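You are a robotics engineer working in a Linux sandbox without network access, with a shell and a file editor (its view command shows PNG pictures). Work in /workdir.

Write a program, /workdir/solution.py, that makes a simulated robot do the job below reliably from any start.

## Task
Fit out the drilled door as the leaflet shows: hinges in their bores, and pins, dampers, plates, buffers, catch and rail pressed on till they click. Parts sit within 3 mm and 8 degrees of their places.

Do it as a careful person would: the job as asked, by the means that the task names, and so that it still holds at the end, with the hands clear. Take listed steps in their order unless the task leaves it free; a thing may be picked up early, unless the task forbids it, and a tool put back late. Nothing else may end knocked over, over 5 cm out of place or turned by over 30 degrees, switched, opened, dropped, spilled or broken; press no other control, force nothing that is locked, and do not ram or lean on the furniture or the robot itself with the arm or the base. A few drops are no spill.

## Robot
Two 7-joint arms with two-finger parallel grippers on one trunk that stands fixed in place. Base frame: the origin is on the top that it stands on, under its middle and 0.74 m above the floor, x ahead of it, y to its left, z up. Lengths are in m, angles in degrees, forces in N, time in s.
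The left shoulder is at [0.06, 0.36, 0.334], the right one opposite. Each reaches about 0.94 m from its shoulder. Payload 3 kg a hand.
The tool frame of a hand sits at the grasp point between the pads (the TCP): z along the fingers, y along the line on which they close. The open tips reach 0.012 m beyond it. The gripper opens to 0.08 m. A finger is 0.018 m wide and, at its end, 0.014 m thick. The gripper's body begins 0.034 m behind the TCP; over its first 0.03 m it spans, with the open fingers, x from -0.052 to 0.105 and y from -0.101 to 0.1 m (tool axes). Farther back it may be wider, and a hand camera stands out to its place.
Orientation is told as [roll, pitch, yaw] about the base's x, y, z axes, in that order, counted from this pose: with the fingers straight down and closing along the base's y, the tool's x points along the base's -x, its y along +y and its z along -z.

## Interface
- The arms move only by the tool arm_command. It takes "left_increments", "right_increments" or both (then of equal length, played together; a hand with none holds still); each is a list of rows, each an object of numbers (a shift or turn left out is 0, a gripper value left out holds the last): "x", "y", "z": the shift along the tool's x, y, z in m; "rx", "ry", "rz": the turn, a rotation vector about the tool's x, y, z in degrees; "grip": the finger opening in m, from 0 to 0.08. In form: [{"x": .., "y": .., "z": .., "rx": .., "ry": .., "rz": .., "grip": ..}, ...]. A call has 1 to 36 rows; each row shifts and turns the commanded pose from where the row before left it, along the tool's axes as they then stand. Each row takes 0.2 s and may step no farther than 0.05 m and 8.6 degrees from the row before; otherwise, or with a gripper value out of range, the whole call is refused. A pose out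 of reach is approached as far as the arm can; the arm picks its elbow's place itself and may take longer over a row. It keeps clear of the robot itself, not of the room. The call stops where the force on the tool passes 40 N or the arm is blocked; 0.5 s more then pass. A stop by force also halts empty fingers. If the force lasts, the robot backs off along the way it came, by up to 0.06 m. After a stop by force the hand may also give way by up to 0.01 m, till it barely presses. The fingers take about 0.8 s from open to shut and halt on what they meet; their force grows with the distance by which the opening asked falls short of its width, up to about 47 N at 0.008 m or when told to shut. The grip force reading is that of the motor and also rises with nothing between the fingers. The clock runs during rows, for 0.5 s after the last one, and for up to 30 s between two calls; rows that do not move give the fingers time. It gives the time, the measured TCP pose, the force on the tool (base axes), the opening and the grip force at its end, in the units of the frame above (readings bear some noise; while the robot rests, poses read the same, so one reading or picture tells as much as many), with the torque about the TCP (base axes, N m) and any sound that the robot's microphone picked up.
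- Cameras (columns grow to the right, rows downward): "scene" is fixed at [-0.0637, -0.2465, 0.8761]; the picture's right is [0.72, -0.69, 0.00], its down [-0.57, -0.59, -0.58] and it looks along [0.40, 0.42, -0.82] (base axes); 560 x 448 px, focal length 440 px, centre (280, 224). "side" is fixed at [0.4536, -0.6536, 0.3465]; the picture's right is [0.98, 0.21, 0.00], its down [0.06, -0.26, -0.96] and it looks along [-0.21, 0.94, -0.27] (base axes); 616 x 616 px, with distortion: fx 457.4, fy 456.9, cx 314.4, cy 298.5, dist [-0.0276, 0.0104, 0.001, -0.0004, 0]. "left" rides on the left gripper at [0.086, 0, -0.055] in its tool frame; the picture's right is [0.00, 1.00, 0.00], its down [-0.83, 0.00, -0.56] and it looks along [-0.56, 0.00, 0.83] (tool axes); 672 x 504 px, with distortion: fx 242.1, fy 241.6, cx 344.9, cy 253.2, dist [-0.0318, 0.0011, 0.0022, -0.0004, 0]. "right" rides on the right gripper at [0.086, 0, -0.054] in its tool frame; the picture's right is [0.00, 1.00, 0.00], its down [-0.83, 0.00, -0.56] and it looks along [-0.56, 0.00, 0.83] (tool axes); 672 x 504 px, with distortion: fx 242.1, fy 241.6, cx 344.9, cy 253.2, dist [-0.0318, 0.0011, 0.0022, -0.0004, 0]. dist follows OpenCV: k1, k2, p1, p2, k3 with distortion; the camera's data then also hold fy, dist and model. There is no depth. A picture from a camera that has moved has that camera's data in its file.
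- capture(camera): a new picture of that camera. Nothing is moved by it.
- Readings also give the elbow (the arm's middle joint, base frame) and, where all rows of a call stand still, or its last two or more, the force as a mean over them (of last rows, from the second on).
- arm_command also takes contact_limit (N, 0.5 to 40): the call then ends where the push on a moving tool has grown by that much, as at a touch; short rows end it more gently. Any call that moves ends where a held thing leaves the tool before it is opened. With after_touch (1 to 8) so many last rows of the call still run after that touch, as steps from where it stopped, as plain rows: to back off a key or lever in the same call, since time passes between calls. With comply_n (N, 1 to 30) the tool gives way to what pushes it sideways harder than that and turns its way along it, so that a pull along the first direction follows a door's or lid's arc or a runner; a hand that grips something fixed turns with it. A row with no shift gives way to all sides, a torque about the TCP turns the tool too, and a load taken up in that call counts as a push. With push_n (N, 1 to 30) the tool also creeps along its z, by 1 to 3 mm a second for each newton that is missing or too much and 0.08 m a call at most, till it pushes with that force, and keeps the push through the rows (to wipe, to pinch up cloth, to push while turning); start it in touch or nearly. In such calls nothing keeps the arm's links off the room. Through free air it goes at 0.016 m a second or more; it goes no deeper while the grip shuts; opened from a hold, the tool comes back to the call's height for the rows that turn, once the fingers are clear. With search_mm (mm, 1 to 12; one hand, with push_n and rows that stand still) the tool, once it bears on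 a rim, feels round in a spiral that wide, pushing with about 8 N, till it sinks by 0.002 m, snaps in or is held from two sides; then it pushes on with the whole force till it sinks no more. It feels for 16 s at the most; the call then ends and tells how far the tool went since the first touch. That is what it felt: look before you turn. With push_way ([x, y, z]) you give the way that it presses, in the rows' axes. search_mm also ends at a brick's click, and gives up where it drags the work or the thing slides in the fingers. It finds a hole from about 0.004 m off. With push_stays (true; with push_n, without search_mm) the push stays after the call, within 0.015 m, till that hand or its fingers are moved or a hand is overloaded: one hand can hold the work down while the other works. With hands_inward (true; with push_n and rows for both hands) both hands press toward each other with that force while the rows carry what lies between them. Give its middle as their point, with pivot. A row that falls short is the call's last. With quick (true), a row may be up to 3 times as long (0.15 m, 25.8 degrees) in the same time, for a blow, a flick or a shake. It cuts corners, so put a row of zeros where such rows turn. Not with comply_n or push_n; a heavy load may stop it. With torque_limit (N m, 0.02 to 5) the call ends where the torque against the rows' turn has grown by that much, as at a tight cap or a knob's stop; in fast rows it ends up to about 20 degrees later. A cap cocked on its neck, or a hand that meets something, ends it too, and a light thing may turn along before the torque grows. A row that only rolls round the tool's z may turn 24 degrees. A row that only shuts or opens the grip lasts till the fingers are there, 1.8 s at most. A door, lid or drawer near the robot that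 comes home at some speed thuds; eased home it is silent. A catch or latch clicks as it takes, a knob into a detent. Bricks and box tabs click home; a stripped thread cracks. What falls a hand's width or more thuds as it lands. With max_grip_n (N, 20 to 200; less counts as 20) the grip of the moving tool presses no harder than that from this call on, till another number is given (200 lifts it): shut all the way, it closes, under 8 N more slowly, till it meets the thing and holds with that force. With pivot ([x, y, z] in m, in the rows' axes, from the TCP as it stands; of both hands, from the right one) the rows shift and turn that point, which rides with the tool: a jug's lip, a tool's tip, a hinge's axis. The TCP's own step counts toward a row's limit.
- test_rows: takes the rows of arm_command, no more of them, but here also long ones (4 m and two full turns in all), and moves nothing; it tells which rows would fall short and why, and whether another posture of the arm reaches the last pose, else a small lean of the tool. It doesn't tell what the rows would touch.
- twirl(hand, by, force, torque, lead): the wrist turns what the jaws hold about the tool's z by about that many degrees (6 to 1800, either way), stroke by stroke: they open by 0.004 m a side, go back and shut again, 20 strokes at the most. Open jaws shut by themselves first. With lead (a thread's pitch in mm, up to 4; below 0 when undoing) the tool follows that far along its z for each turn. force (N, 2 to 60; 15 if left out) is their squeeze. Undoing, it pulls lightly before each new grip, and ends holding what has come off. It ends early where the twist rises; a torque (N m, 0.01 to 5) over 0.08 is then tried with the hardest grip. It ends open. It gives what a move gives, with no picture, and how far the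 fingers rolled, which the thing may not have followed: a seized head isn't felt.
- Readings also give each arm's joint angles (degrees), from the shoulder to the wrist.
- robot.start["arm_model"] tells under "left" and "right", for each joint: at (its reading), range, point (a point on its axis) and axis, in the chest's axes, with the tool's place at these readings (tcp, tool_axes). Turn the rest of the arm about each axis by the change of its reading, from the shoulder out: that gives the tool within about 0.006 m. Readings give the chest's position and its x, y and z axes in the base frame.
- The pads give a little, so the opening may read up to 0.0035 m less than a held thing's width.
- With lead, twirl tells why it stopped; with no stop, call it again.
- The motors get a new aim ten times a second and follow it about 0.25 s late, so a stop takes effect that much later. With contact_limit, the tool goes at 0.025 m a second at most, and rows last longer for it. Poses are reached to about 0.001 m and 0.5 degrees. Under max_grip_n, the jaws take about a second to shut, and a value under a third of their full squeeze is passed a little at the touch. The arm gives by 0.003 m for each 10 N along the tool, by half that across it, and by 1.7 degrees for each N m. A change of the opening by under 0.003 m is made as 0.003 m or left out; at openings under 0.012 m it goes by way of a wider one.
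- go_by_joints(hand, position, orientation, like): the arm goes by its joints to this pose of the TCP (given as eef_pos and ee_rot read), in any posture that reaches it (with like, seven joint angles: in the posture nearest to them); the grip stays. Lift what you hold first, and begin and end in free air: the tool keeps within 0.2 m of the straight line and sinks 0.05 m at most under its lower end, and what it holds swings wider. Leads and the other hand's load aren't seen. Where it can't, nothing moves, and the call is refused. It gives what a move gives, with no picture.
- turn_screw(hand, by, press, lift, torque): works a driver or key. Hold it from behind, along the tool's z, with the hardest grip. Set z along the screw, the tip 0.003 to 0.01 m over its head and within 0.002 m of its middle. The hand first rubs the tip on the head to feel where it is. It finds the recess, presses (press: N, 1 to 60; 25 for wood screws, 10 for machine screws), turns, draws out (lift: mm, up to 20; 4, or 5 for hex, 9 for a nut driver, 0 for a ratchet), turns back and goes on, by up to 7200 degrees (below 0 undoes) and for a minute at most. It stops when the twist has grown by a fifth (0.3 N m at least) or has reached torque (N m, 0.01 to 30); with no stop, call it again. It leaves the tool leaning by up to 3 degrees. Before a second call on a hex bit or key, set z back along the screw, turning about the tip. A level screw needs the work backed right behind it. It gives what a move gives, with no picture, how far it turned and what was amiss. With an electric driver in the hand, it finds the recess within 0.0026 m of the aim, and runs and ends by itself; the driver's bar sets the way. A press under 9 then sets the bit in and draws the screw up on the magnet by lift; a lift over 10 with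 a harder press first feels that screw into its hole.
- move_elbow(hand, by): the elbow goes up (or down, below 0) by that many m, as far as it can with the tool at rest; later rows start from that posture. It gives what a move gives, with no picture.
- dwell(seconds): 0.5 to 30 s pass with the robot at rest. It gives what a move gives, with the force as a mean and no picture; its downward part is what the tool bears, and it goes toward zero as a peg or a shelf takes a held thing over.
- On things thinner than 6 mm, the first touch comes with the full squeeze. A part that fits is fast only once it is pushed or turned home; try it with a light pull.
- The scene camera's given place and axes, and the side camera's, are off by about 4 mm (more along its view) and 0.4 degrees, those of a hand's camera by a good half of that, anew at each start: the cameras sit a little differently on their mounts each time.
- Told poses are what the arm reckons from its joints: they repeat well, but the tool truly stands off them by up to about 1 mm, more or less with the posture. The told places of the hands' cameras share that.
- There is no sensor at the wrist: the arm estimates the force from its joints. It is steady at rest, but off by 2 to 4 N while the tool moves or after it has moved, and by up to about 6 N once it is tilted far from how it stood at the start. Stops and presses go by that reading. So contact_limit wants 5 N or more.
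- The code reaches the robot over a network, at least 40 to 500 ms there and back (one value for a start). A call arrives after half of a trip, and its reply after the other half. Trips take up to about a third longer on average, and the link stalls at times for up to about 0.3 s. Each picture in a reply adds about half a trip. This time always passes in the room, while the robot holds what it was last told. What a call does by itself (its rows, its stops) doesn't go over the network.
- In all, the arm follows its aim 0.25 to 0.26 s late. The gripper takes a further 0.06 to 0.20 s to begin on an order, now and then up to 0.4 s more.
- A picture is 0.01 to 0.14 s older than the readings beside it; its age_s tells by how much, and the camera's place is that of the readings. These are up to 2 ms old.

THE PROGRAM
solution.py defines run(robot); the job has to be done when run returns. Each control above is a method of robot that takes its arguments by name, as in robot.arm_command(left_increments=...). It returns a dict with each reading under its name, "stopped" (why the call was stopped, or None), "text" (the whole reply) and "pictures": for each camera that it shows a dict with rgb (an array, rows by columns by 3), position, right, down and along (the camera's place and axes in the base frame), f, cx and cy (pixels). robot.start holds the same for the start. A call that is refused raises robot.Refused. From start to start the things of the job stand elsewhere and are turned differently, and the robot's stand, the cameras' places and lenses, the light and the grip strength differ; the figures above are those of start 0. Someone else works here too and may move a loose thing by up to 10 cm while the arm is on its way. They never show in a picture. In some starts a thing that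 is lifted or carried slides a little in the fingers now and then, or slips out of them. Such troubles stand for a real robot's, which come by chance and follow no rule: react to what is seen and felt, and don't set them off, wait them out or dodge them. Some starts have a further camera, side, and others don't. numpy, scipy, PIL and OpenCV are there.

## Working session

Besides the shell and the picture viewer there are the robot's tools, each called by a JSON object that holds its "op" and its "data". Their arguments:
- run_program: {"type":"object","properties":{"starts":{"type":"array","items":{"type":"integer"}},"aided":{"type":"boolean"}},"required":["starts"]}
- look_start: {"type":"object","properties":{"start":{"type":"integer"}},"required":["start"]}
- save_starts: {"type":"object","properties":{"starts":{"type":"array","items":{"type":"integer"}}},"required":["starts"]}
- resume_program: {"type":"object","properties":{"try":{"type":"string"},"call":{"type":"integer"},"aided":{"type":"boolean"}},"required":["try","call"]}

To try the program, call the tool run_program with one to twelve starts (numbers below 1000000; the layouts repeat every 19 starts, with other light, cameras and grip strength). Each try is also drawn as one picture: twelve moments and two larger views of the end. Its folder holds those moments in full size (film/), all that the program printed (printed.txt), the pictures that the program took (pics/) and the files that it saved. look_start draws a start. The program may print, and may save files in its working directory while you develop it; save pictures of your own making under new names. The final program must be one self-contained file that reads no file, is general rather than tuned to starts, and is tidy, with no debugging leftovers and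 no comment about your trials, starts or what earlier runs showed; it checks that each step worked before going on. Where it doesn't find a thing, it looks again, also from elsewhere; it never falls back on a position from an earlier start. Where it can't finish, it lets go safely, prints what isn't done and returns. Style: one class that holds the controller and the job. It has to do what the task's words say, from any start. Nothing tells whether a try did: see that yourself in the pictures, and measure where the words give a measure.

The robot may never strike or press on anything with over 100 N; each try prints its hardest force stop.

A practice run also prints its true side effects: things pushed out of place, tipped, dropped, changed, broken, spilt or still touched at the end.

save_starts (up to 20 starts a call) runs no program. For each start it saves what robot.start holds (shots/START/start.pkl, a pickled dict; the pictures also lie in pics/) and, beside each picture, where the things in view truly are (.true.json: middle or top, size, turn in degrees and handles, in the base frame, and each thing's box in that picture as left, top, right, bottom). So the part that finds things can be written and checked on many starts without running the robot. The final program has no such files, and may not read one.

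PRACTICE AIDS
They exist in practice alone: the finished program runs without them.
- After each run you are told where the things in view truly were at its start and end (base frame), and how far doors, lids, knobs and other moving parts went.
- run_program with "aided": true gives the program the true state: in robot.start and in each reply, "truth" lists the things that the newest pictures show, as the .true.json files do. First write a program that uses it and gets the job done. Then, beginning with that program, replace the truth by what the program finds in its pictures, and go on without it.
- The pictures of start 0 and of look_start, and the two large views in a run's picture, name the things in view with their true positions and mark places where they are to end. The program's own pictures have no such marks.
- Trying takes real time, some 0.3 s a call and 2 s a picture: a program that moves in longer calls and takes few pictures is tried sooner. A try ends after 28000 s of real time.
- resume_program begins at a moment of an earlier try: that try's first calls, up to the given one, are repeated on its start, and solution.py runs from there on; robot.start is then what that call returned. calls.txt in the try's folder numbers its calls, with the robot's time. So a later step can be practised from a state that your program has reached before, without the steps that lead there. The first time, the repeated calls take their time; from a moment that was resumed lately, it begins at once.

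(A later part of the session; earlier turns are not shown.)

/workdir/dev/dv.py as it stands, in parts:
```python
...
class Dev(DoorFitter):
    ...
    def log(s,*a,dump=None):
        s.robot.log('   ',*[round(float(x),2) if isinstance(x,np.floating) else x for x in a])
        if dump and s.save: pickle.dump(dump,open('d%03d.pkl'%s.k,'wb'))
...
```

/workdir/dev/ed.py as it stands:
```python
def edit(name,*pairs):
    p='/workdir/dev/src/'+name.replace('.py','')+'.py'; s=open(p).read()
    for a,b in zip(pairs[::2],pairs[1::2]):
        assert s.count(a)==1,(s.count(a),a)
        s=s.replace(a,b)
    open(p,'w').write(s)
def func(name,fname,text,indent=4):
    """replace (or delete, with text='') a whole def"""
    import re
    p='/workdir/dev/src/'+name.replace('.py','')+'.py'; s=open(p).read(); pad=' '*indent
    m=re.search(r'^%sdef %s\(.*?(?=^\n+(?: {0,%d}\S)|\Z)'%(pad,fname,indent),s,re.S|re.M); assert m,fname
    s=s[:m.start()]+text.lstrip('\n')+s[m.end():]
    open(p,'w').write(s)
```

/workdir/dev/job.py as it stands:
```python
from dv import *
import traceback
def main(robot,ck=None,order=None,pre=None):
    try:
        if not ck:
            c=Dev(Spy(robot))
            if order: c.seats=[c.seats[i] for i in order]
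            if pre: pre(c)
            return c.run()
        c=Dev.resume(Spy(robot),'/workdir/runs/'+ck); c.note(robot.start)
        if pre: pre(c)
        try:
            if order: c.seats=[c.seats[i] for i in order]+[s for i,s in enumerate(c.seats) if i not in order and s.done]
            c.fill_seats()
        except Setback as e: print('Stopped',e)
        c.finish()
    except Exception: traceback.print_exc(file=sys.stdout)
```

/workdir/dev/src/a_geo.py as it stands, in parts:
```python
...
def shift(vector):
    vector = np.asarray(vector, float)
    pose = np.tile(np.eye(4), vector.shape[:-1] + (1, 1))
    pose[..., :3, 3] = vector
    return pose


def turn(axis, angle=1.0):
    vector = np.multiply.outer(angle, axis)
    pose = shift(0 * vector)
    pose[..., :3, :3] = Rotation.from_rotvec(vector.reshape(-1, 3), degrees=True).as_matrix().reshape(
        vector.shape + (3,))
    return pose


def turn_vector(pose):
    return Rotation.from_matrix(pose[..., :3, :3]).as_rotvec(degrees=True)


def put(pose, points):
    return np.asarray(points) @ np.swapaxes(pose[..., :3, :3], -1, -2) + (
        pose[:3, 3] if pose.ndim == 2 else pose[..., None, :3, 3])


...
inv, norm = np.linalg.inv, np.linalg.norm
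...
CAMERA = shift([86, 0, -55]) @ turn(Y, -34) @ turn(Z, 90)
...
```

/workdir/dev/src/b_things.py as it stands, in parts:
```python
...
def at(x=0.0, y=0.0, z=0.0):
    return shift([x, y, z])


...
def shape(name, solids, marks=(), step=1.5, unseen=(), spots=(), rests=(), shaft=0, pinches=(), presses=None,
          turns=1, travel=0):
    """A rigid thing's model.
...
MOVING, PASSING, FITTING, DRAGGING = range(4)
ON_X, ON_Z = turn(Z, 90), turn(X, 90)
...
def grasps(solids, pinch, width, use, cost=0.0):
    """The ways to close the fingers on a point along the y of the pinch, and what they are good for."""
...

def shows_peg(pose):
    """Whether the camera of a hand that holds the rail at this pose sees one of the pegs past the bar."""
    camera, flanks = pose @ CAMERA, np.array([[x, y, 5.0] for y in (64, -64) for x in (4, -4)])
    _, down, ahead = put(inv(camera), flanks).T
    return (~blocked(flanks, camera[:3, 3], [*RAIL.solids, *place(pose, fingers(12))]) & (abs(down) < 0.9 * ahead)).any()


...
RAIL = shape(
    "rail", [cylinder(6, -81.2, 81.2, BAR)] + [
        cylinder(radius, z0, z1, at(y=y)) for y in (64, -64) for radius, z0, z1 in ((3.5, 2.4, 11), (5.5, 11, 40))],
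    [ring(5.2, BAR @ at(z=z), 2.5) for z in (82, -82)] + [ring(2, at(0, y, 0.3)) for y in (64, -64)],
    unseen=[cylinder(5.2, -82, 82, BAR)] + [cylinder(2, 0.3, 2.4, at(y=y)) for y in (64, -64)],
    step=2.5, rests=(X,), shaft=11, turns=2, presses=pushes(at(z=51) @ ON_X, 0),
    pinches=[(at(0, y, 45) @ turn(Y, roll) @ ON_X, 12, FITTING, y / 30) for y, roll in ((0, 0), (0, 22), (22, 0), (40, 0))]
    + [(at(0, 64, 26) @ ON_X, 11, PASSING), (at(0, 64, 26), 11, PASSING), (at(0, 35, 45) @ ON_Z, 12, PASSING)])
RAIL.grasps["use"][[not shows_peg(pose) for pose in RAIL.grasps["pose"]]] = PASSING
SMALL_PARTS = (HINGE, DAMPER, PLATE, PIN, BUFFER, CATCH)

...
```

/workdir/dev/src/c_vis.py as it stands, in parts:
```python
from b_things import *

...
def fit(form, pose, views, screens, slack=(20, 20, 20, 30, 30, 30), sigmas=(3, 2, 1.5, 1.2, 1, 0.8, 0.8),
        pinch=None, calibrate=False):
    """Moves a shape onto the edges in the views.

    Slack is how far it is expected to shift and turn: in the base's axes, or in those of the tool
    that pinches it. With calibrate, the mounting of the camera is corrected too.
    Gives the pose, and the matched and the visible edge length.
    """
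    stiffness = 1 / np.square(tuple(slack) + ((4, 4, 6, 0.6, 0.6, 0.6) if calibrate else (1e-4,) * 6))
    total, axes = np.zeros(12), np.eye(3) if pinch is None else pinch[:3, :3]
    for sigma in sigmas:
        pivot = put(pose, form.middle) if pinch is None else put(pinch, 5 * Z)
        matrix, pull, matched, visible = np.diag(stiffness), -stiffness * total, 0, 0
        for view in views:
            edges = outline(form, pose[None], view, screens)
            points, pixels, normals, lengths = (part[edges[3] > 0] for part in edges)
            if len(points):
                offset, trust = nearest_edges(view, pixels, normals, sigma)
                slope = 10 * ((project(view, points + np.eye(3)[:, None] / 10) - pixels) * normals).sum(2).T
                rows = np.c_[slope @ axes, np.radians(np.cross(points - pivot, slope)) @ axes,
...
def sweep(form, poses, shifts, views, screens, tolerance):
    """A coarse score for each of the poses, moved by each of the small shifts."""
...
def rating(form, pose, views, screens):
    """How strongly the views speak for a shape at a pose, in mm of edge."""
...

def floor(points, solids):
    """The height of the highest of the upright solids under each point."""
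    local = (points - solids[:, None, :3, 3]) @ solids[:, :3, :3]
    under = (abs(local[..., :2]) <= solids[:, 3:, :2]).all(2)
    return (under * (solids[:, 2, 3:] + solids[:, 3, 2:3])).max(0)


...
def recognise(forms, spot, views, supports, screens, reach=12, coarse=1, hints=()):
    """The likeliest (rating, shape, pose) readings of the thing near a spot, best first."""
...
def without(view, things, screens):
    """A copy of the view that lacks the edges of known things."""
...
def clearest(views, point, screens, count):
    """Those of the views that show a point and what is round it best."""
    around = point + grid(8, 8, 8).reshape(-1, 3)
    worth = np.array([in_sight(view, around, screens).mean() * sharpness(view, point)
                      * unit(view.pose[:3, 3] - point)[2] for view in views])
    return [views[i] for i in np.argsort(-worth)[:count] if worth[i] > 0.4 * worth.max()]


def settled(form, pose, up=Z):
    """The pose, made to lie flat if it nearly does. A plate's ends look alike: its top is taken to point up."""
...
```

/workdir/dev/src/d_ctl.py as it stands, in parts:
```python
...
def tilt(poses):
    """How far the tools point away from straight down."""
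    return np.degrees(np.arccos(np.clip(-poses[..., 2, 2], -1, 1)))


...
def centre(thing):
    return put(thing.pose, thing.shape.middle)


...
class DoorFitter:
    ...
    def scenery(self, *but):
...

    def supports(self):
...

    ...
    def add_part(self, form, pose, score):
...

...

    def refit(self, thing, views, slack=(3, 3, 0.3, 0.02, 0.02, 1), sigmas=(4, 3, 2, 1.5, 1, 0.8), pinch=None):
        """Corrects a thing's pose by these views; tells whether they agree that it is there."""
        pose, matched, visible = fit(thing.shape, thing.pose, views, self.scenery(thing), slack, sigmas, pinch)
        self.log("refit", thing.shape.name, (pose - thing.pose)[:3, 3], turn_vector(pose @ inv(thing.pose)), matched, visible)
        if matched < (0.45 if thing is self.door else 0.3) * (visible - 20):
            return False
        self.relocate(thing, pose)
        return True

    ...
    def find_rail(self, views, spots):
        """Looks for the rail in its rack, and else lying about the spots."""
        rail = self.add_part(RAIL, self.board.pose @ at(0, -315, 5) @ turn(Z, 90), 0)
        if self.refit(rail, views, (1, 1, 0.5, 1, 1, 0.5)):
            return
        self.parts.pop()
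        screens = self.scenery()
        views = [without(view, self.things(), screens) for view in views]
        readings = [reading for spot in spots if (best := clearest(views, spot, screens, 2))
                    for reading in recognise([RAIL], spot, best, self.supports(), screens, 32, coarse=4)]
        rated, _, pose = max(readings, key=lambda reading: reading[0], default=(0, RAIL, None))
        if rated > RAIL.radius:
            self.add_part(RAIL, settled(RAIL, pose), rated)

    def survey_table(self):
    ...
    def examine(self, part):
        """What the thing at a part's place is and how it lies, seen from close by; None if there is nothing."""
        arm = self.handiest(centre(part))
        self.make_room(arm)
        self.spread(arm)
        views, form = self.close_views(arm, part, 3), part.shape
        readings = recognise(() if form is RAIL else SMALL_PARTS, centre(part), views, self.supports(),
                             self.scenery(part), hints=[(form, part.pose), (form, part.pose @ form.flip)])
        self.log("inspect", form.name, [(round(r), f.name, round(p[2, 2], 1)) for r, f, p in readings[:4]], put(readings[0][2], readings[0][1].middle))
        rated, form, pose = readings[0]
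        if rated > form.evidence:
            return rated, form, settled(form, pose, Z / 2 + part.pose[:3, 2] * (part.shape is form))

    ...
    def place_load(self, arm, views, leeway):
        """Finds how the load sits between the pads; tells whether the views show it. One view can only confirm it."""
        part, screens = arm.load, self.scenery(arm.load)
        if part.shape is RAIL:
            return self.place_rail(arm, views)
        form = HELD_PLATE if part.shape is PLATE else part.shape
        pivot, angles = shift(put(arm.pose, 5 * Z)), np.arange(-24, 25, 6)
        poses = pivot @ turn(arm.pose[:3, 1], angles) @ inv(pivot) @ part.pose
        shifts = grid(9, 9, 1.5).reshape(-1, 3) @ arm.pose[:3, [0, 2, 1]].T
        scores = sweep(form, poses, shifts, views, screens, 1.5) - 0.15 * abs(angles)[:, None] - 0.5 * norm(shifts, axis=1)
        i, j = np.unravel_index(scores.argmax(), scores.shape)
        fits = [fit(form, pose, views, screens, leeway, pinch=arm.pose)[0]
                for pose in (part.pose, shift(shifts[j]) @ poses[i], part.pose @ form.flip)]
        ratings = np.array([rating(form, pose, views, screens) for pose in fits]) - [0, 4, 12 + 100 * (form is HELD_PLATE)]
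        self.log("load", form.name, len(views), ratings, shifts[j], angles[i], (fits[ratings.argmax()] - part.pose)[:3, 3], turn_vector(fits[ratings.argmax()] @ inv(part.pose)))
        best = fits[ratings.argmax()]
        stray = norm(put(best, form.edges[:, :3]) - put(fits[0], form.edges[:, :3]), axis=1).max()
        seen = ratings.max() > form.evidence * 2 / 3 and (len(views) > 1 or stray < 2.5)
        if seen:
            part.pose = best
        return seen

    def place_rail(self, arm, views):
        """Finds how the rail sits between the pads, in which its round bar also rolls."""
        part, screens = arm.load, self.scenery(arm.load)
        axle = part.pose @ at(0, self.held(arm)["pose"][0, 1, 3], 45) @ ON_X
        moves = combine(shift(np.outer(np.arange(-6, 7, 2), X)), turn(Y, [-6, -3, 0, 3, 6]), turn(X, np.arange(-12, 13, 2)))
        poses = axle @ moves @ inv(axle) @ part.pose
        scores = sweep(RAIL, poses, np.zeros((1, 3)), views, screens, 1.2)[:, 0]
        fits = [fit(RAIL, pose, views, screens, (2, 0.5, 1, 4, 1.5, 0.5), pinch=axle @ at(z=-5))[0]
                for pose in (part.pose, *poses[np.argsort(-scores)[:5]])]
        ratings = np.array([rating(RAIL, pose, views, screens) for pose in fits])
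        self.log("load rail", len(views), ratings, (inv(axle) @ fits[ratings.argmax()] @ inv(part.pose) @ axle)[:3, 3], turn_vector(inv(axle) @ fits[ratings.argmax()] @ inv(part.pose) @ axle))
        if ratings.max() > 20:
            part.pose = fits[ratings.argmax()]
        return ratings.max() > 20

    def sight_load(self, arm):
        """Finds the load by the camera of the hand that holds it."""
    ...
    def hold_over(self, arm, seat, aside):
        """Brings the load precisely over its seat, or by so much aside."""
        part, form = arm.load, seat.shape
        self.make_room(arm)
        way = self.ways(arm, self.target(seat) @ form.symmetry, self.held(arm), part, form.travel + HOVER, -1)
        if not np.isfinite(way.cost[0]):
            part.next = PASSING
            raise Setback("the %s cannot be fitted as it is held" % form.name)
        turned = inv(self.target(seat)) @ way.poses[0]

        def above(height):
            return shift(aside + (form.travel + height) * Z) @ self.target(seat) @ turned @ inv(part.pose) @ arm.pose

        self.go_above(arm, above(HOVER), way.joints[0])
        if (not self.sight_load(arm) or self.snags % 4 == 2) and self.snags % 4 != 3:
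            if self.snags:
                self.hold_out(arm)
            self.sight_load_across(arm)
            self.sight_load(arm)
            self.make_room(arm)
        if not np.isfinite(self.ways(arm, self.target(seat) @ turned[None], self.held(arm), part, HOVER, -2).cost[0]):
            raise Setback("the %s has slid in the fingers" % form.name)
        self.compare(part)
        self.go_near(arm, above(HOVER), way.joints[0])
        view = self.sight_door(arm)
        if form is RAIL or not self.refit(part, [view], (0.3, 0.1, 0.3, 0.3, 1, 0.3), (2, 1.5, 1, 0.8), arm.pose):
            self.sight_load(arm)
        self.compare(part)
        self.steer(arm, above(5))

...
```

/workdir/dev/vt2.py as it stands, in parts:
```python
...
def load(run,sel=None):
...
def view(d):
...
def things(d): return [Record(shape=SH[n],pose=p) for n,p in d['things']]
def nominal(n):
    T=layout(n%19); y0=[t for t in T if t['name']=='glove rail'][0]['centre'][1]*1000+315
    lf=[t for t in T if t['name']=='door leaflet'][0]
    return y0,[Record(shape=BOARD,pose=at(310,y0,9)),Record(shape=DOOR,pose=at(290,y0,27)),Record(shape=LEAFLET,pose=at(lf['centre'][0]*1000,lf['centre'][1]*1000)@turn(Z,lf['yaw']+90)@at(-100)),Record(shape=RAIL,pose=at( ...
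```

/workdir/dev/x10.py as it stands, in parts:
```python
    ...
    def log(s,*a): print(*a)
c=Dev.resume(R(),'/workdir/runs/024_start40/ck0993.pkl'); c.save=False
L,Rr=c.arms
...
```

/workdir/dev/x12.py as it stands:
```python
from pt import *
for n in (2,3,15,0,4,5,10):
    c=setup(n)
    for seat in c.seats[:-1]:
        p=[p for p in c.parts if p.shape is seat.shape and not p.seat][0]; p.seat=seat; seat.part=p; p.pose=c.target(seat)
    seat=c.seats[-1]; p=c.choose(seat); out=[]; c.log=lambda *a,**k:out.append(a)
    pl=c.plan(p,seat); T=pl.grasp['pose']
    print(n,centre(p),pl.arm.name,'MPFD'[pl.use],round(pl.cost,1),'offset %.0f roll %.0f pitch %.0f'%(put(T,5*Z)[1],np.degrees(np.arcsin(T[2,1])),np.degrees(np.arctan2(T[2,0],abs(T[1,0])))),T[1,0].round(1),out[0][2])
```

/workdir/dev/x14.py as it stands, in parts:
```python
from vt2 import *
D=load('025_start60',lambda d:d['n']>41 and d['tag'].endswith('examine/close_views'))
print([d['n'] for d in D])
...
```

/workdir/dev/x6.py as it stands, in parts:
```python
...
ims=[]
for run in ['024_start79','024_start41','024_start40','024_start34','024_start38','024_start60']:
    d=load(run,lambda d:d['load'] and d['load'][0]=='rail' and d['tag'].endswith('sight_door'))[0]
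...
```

```bash
cd /workdir/dev; python3 - <<'E'
from ed import *
func('b_things','shows_peg','',0)
edit('b_things','''    pinches=[(at(0, y, 45) @ turn(Y, roll) @ ON_X, 12, FITTING, y / 30) for y, roll in ((0, 0), (0, 22), (22, 0), (40, 0))]
    + [(at(0, 64, 26) @ ON_X, 11, PASSING), (at(0, 64, 26), 11, PASSING), (at(0, 35, 45) @ ON_Z, 12, PASSING)])
RAIL.grasps["use"][[not shows_peg(pose) for pose in RAIL.grasps["pose"]]] = PASSING
''','''    pinches=[(at(z=45) @ turn(Y, 17) @ ON_X, 12, FITTING), (at(0, 64, 26) @ ON_X, 11, PASSING),
             (at(0, 64, 26), 11, PASSING), (at(0, 35, 45) @ turn(Y, 6) @ ON_Z, 12, PASSING)])
# The rail is fitted with the hand leaning aside and its camera above the bar, so that it sees a post.
RAIL.grasps["use"][(RAIL.grasps["pose"] @ CAMERA)[:, 2, 3] < 65] = PASSING
''')
edit('c_vis','''    Slack is how far it is expected to shift and turn: in the base's axes, or in those of the tool
    that pinches it. With calibrate, the mounting of the camera is corrected too.''','''    Slack is how far it is expected to shift and turn: in the base's axes about its middle, or in
    the given frame. With calibrate, the mounting of the camera is corrected too.''',
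'pinch=None, calibrate=False','frame=None, calibrate=False',
'np.eye(3) if pinch is None else pinch[:3, :3]','np.eye(3) if frame is None else frame[:3, :3]',
'put(pose, form.middle) if pinch is None else put(pinch, 5 * Z)','put(pose, form.middle) if frame is None else frame[:3, 3]',
'''def floor(points, solids):''','''def scan(form, guess, frame, spread, views, screens, random, toll=0):
    """The best (rating, pose) of many round a guess, for a shiny thing whose reflections mimic edges.

    Spread is how far it may be shifted and turned in the frame; each such distance from the guess costs the toll.
    """
    def judged(pose):
        pose = fit(form, pose, views, screens, np.divide(spread, 3), (2, 1.5, 1.2, 1, 0.8), frame)[0]
        move = inv(frame) @ pose @ inv(guess) @ frame
        return rating(form, pose, views, screens) - toll * norm(np.r_[move[:3, 3], turn_vector(move)] / spread), pose

    readings = [judged(guess)]
    for scale in 1, 1, 0.5, 0.5, 0.25:
        moves = random.normal(0, scale, (300, 6)) * spread
        poses = random.choice([pose for _, pose in readings], 300)
        poses = frame @ shift(moves[:, :3]) @ turn(moves[:, 3:]) @ inv(frame) @ poses
        scores = sweep(form, poses, np.zeros((1, 3)), views, screens, 1 + scale)[:, 0]
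        readings += [judged(pose) for pose in poses[np.argsort(-scores)[:8]]]
        readings = sorted(readings, key=lambda reading: -reading[0])[:3]
    return readings[0]


def floor(points, solids):''')
edit('d_ctl','sigmas=(4, 3, 2, 1.5, 1, 0.8), pinch=None):','sigmas=(4, 3, 2, 1.5, 1, 0.8), frame=None):','slack, sigmas, pinch)','slack, sigmas, frame)',
'''        pivot, angles = shift(put(arm.pose, 5 * Z)), np.arange(-24, 25, 6)
        poses = pivot @ turn(arm.pose[:3, 1], angles) @ inv(pivot) @ part.pose
''','''        pinch, angles = arm.pose @ at(z=5), np.arange(-24, 25, 6)
        poses = pinch @ turn(Y, angles) @ inv(pinch) @ part.pose
''','leeway, pinch=arm.pose)[0]','leeway, frame=pinch)[0]',
'(2, 1.5, 1, 0.8), arm.pose):','(2, 1.5, 1, 0.8), arm.pose @ at(z=5)):')
func('d_ctl','place_rail','''
    def place_rail(self, arm, views):
        """Finds how the rail sits between the pads, in which its round bar also rolls."""
        part, along = arm.load, put(inv(arm.load.pose), arm.pose[:3, 3])[1]
        if len(views) == 1 and abs(along) < 15:
            frame, spread = part.pose @ at(0, along, 45), (0.3, 2, 1, 2, 5, 0.5)
        elif len(views) == 1:
            return False
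        else:
            frame, spread = arm.pose @ at(z=5), (3, 2, 3, 5, 5, 5)
        rated, pose = scan(RAIL, part.pose, frame, spread, views, self.scenery(part), self.random, toll=5)
        self.log("load rail", len(views), rated, (inv(frame) @ pose @ inv(part.pose) @ frame)[:3, 3], turn_vector(inv(frame) @ pose @ inv(part.pose) @ frame))
        if rated > RAIL.evidence:
            part.pose = pose
        return rated > RAIL.evidence
''')
edit('d_ctl','''        readings = recognise(() if form is RAIL else SMALL_PARTS, centre(part), views, self.supports(),
                             self.scenery(part), hints=[(form, part.pose), (form, part.pose @ form.flip)])
        self.log("inspect", form.name, [(round(r), f.name, round(p[2, 2], 1)) for r, f, p in readings[:4]], put(readings[0][2], readings[0][1].middle))
        rated, form, pose = readings[0]
''','''        if form is RAIL:
            rated, pose = self.scan_rail(part.pose, views, self.scenery(part))
        else:
            rated, form, pose = recognise(SMALL_PARTS, centre(part), views, self.supports(), self.scenery(part),
                                          hints=[(form, part.pose), (form, part.pose @ form.flip)])[0]
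        self.log("inspect", part.shape.name, form.name, rated, pose[2, 2], put(pose, form.middle))
''',
'''        rated, _, pose = max(readings, key=lambda reading: reading[0], default=(0, RAIL, None))
        if rated > RAIL.radius:
            self.add_part(RAIL, settled(RAIL, pose), rated)
''','''        readings = [self.scan_rail(pose, clearest(views, put(pose, RAIL.middle), screens, 4) or views, screens)
                    for _, _, pose in sorted(readings, key=lambda reading: -reading[0])[:4]]
        rated, pose = max(readings, key=lambda reading: reading[0], default=(0, None))
        if rated > 1.5 * RAIL.evidence:
            self.add_part(RAIL, settled(RAIL, pose), rated)

    def scan_rail(self, guess, views, screens):
        frame = shift(put(guess, RAIL.middle)) @ turn(Z, np.degrees(np.arctan2(guess[1, 1], guess[0, 1])))
        return scan(RAIL, guess, frame, (4, 4, 1.5, 4, 2, 3), views, screens, self.random)
''')
import re
p='/workdir/dev/src/b_things.py'; s=open(p).read(); s=re.sub(r'\n{4,}','\n\n\n',s); open(p,'w').write(s)
E
cat > x15.py <<'E'
from vt2 import *
rng=np.random.default_rng(0)
c=Record(random=rng)
for run in ['025_start60','024_start40','024_start33','024_start60','024_start79']:
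    D=load(run,lambda d:d['tag'].endswith('examine/close_views'))
    for k in range(0,len(D)-2,3):
        grp=D[k:k+3]; d=grp[0]; th=things(d); 
        T=[t for g in grp for t in g['truth'] or () if t['name']=='glove rail']
        p=[t for t in th if t.shape is RAIL]
        if not T or not p: continue
        p=p[0]; true=np.array(T[0]['centre'])*1000
        if norm(put(inv(d['T']),centre(p)))>150 or T[0]['tilt']<20 and d['n']<(140 if run[2]=='4' else 0): continue
        others=[t for t in th if t is not p]; scr=all_solids(others)
        V=[without(view(g),others,all_solids(th)) for g in grp]
        out=''
        for rep in range(2):
            t0=time.time(); r,pose=DoorFitter.scan_rail(c,p.pose,V,scr)
            out+=' | %d %s tilt %.1f %.0fs'%(r,put(pose,RAIL.middle)-true,180-tilt(pose),time.time()-t0)
        print(run,d['n'],true,T[0]['tilt'],out,flush=True)
E
python3 x15.py; python3 x12.py
```

```text
025_start60 25 [ 310. -420.   40.] 0  | 131 [ 1.2  0.1 -0.1] tilt 1.5 8s | 131 [ 1.2  0.1 -0.1] tilt 1.5 9s
025_start60 46 [ 262. -188.   33.] 90  | 163 [1.2 1.7 0.5] tilt 90.2 7s | 164 [1.3 1.7 0.5] tilt 90.2 7s
025_start60 64 [ 317. -134.   33.] 90  | 158 [0.9 1.3 0.5] tilt 90.2 7s | 158 [0.9 1.3 0.6] tilt 90.5 7s
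025_start60 71 [ 317. -134.   33.] 90  | 139 [0.8 1.2 0.5] tilt 90.1 6s | 140 [0.9 1.2 0.5] tilt 89.9 7s
025_start60 75 [ 314. -111.   33.] 90  | 130 [0.8 1.6 0.2] tilt 90.3 7s | 131 [0.8 1.6 0.2] tilt 90.4 6s
025_start60 82 [ 314. -111.   33.] 90  | 137 [0.1 0.5 0.5] tilt 89.0 7s | 137 [0.  0.5 0.5] tilt 89.0 7s
025_start60 86 [312. -95.  33.] 90  | 158 [0.7 1.3 0.7] tilt 90.0 7s | 159 [0.7 1.3 0.7] tilt 90.0 6s
025_start60 93 [312. -95.  33.] 90  | 157 [ 0.4  1.9 -0.2] tilt 90.8 7s | 157 [ 0.4  1.8 -0.1] tilt 90.8 6s
024_start40 166 [ 310. -320.   40.] 0  | 88 [ 0.9  0.5 -0. ] tilt 1.2 6s | 88 [ 1.   0.4 -0. ] tilt 1.1 7s
024_start40 173 [ 310. -320.   40.] 0  | 105 [0.9 1.2 0.2] tilt 0.6 6s | 105 [0.9 1.1 0.1] tilt 0.6 6s
024_start40 193 [280.  -3.  33.] 90  | 132 [-1.  -0.1  0.4] tilt 90.3 8s | 132 [-1.  -0.1  0.3] tilt 90.1 8s
024_start33 203 [ 310. -220.   40.] 0  | 94 [ 0.4  0.8 -0.1] tilt 0.5 7s | 94 [ 0.4  0.7 -0. ] tilt 0.7 6s
024_start33 225 [ 310. -220.   40.] 0  | 56 [ 0.3  0.9 -0.4] tilt 0.4 6s | 56 [ 0.3  1.  -0.5] tilt 0.3 6s
024_start33 236 [ 310. -220.   40.] 0  | 101 [-0.6  1.5 -0.5] tilt 0.6 7s | 100 [-0.7  1.6 -0.5] tilt 1.1 5s
024_start33 243 [ 310. -220.   40.] 0  | 75 [ 0.3  0.9 -0.1] tilt 1.7 5s | 75 [ 0.5  0.9 -0.1] tilt 1.1 6s
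024_start33 251 [ 310. -219.   40.] 0  | 148 [0.6 0.5 0. ] tilt 1.3 5s | 147 [ 0.7  0.5 -0. ] tilt 1.2 6s
024_start33 264 [246.  92.  33.] 90  | 157 [-0.1  1.5  0.6] tilt 90.8 7s | 156 [-0.1  1.5  0.7] tilt 90.9 7s
024_start60 143 [ 310. -420.   40.] 0  | 87 [ 0.9  0.3 -0.1] tilt 1.2 6s | 87 [ 0.9  0.4 -0. ] tilt 1.1 6s
024_start60 161 [ 310. -420.   40.] 0  | 141 [ 1.1 -0.1  0.2] tilt 2.2 6s | 141 [ 1.1 -0.1  0.2] tilt 2.2 6s
024_start60 182 [233. -98.  36.] 78  | 138 [0.9 0.8 0.5] tilt 78.4 8s | 138 [0.9 0.8 0.5] tilt 78.3 7s
024_start79 143 [ 310. -420.   40.] 0  | 86 [ 1.1  0.3 -0.5] tilt 0.5 6s | 88 [ 0.8  0.2 -0.9] tilt 1.6 6s
024_start79 150 [ 310. -420.   40.] 0  | 139 [ 1.2 -0.4  0.2] tilt 0.9 6s | 139 [ 1.2 -0.4  0.1] tilt 0.8 5s
024_start79 162 [ 268. -103.   33.] 90  | 103 [1.2 0.9 0.3] tilt 90.4 7s | 103 [1.2 1.  0.3] tilt 90.0 7s
024_start79 169 [ 268. -103.   33.] 90  | 137 [1.2 0.9 0.1] tilt 90.4 9s | 138 [1.2 0.9 0.1] tilt 90.4 8s
2 [ 310.  -319.9   39.6] left F 3.9 offset 0 roll -17 pitch 14 1.0 [('l', 'F', 3.9), ('l', 'M', 19.0), ('r', 'F', 4.4), ('r', 'M', 18.2)]
3 [ 310.  -419.9   39.6] right F 4.2 offset -2 roll 17 pitch 29 0.9 [('l', 'M', 23.3), ('r', 'F', 4.2), ('r', 'M', 18.2)]
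15 [ 310.  -219.9   39.6] left F 2.5 offset -0 roll -17 pitch -0 1.0 [('l', 'F', 2.5), ('l', 'M', 18.2), ('r', 'F', 2.9), ('r', 'M', 18.0)]
0 [ 310.  -119.9   39.6] right F 2.3 offset 0 roll 17 pitch -0 -1.0 [('l', 'F', 3.9), ('l', 'M', 17.8), ('r', 'F', 2.3), ('r', 'M', 17.9)]
4 [ 310.  -269.9   39.6] left F 2.6 offset -0 roll -17 pitch -0 1.0 [('l', 'F', 2.6), ('l', 'M', 18.3), ('r', 'F', 4.1), ('r', 'M', 18.1)]
5 [ 310.  -119.9   39.6] right F 2.3 offset 0 roll 17 pitch -0 -1.0 [('l', 'F', 3.8), ('l', 'M', 17.8), ('r', 'F', 2.3), ('r', 'M', 17.9)]
10 [ 310.  -219.9   39.6] left F 2.5 offset -0 roll -17 pitch -0 1.0 [('l', 'F', 2.5), ('l', 'M', 18.2), ('r', 'F', 2.9), ('r', 'M', 18.0)]
```

```bash
cd /workdir; cat solution.py; ls dev dev/src; wc -l dev/src/*.py; ls runs | tail -15
```

```text
import sys,os; sys.path.insert(0,'/workdir/dev')
from job import *
def run(robot):
    n=int(os.getcwd().split('start')[-1])
    G=RAIL.grasps; P=G['pose']; rolled=abs(P[:,2,1])>0.2; off=abs((P[:,:3,3]+5*P[:,:3,2])[:,1])>13
    keep=rolled if n in (40,60,78,45) else ~rolled&~off if n in (79,34,97,43) else off
    G['cost'][~keep&(G['use']==FITTING)]+=6
    main(robot,order=[13])
dev:
__pycache__
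base.py
build.py
c2left.npy
cal0.py
closeup.py
col2.py
collect.py
crop.py
d2.py
devkit.py
dims.py
dm2.py
dv.py
e1.py
e2.py
e3.py
e4.py
e5.py
ed.py
ev.sh
ex.py
fake.py
g1.py
g2.py
g3.py
g4.py
g5.py
g6.py
gv.py
he.py
ht.py
ht2.py
ht3.py
ht4.py
ih.py
job.py
kin.py
launcher.py
lay.py
leafrect.py
lf.py
lg.sh
log.txt
mont.py
mv.py
nudge_b.txt
nudge_d.txt
pf.py
pk.py
pr.sh
pt.py
rf.py
rf2.py
rf3.py
rf4.py
rf5.py
rf6.py
rf7.py
rt.py
rt2.py
s1.py
s2.py
sl.py
sol_019.py
src
src_014
src_017
src_020
src_023
src_024
src_v1
st.py
st2.py
t1.py
t10.py
t11.py
t12.py
t13.py
t14.py
t15.py
t16.py
t17.py
t2.py
t3.py
t4.py
t5.py
t6.py
t7.py
t8.py
t9.py
tb.py
vis0.py
vt.py
vt2.py
x1.py
x10.py
x11.py
x12.py
x13.py
x14.py
x15.py
x2.py
x3.py
x4.py
x5.py
x6.py
x7.py

dev/src:
__pycache__
a_geo.py
b_things.py
c_vis.py
d_ctl.py
  225 dev/src/a_geo.py
  218 dev/src/b_things.py
  322 dev/src/c_vis.py
 1037 dev/src/d_ctl.py
 1802 total
024_start60
024_start61
024_start79
025_start34
025_start40
025_start41
025_start43
025_start44
025_start45
025_start59
025_start60
025_start78
025_start79
025_start97
025_start98
```

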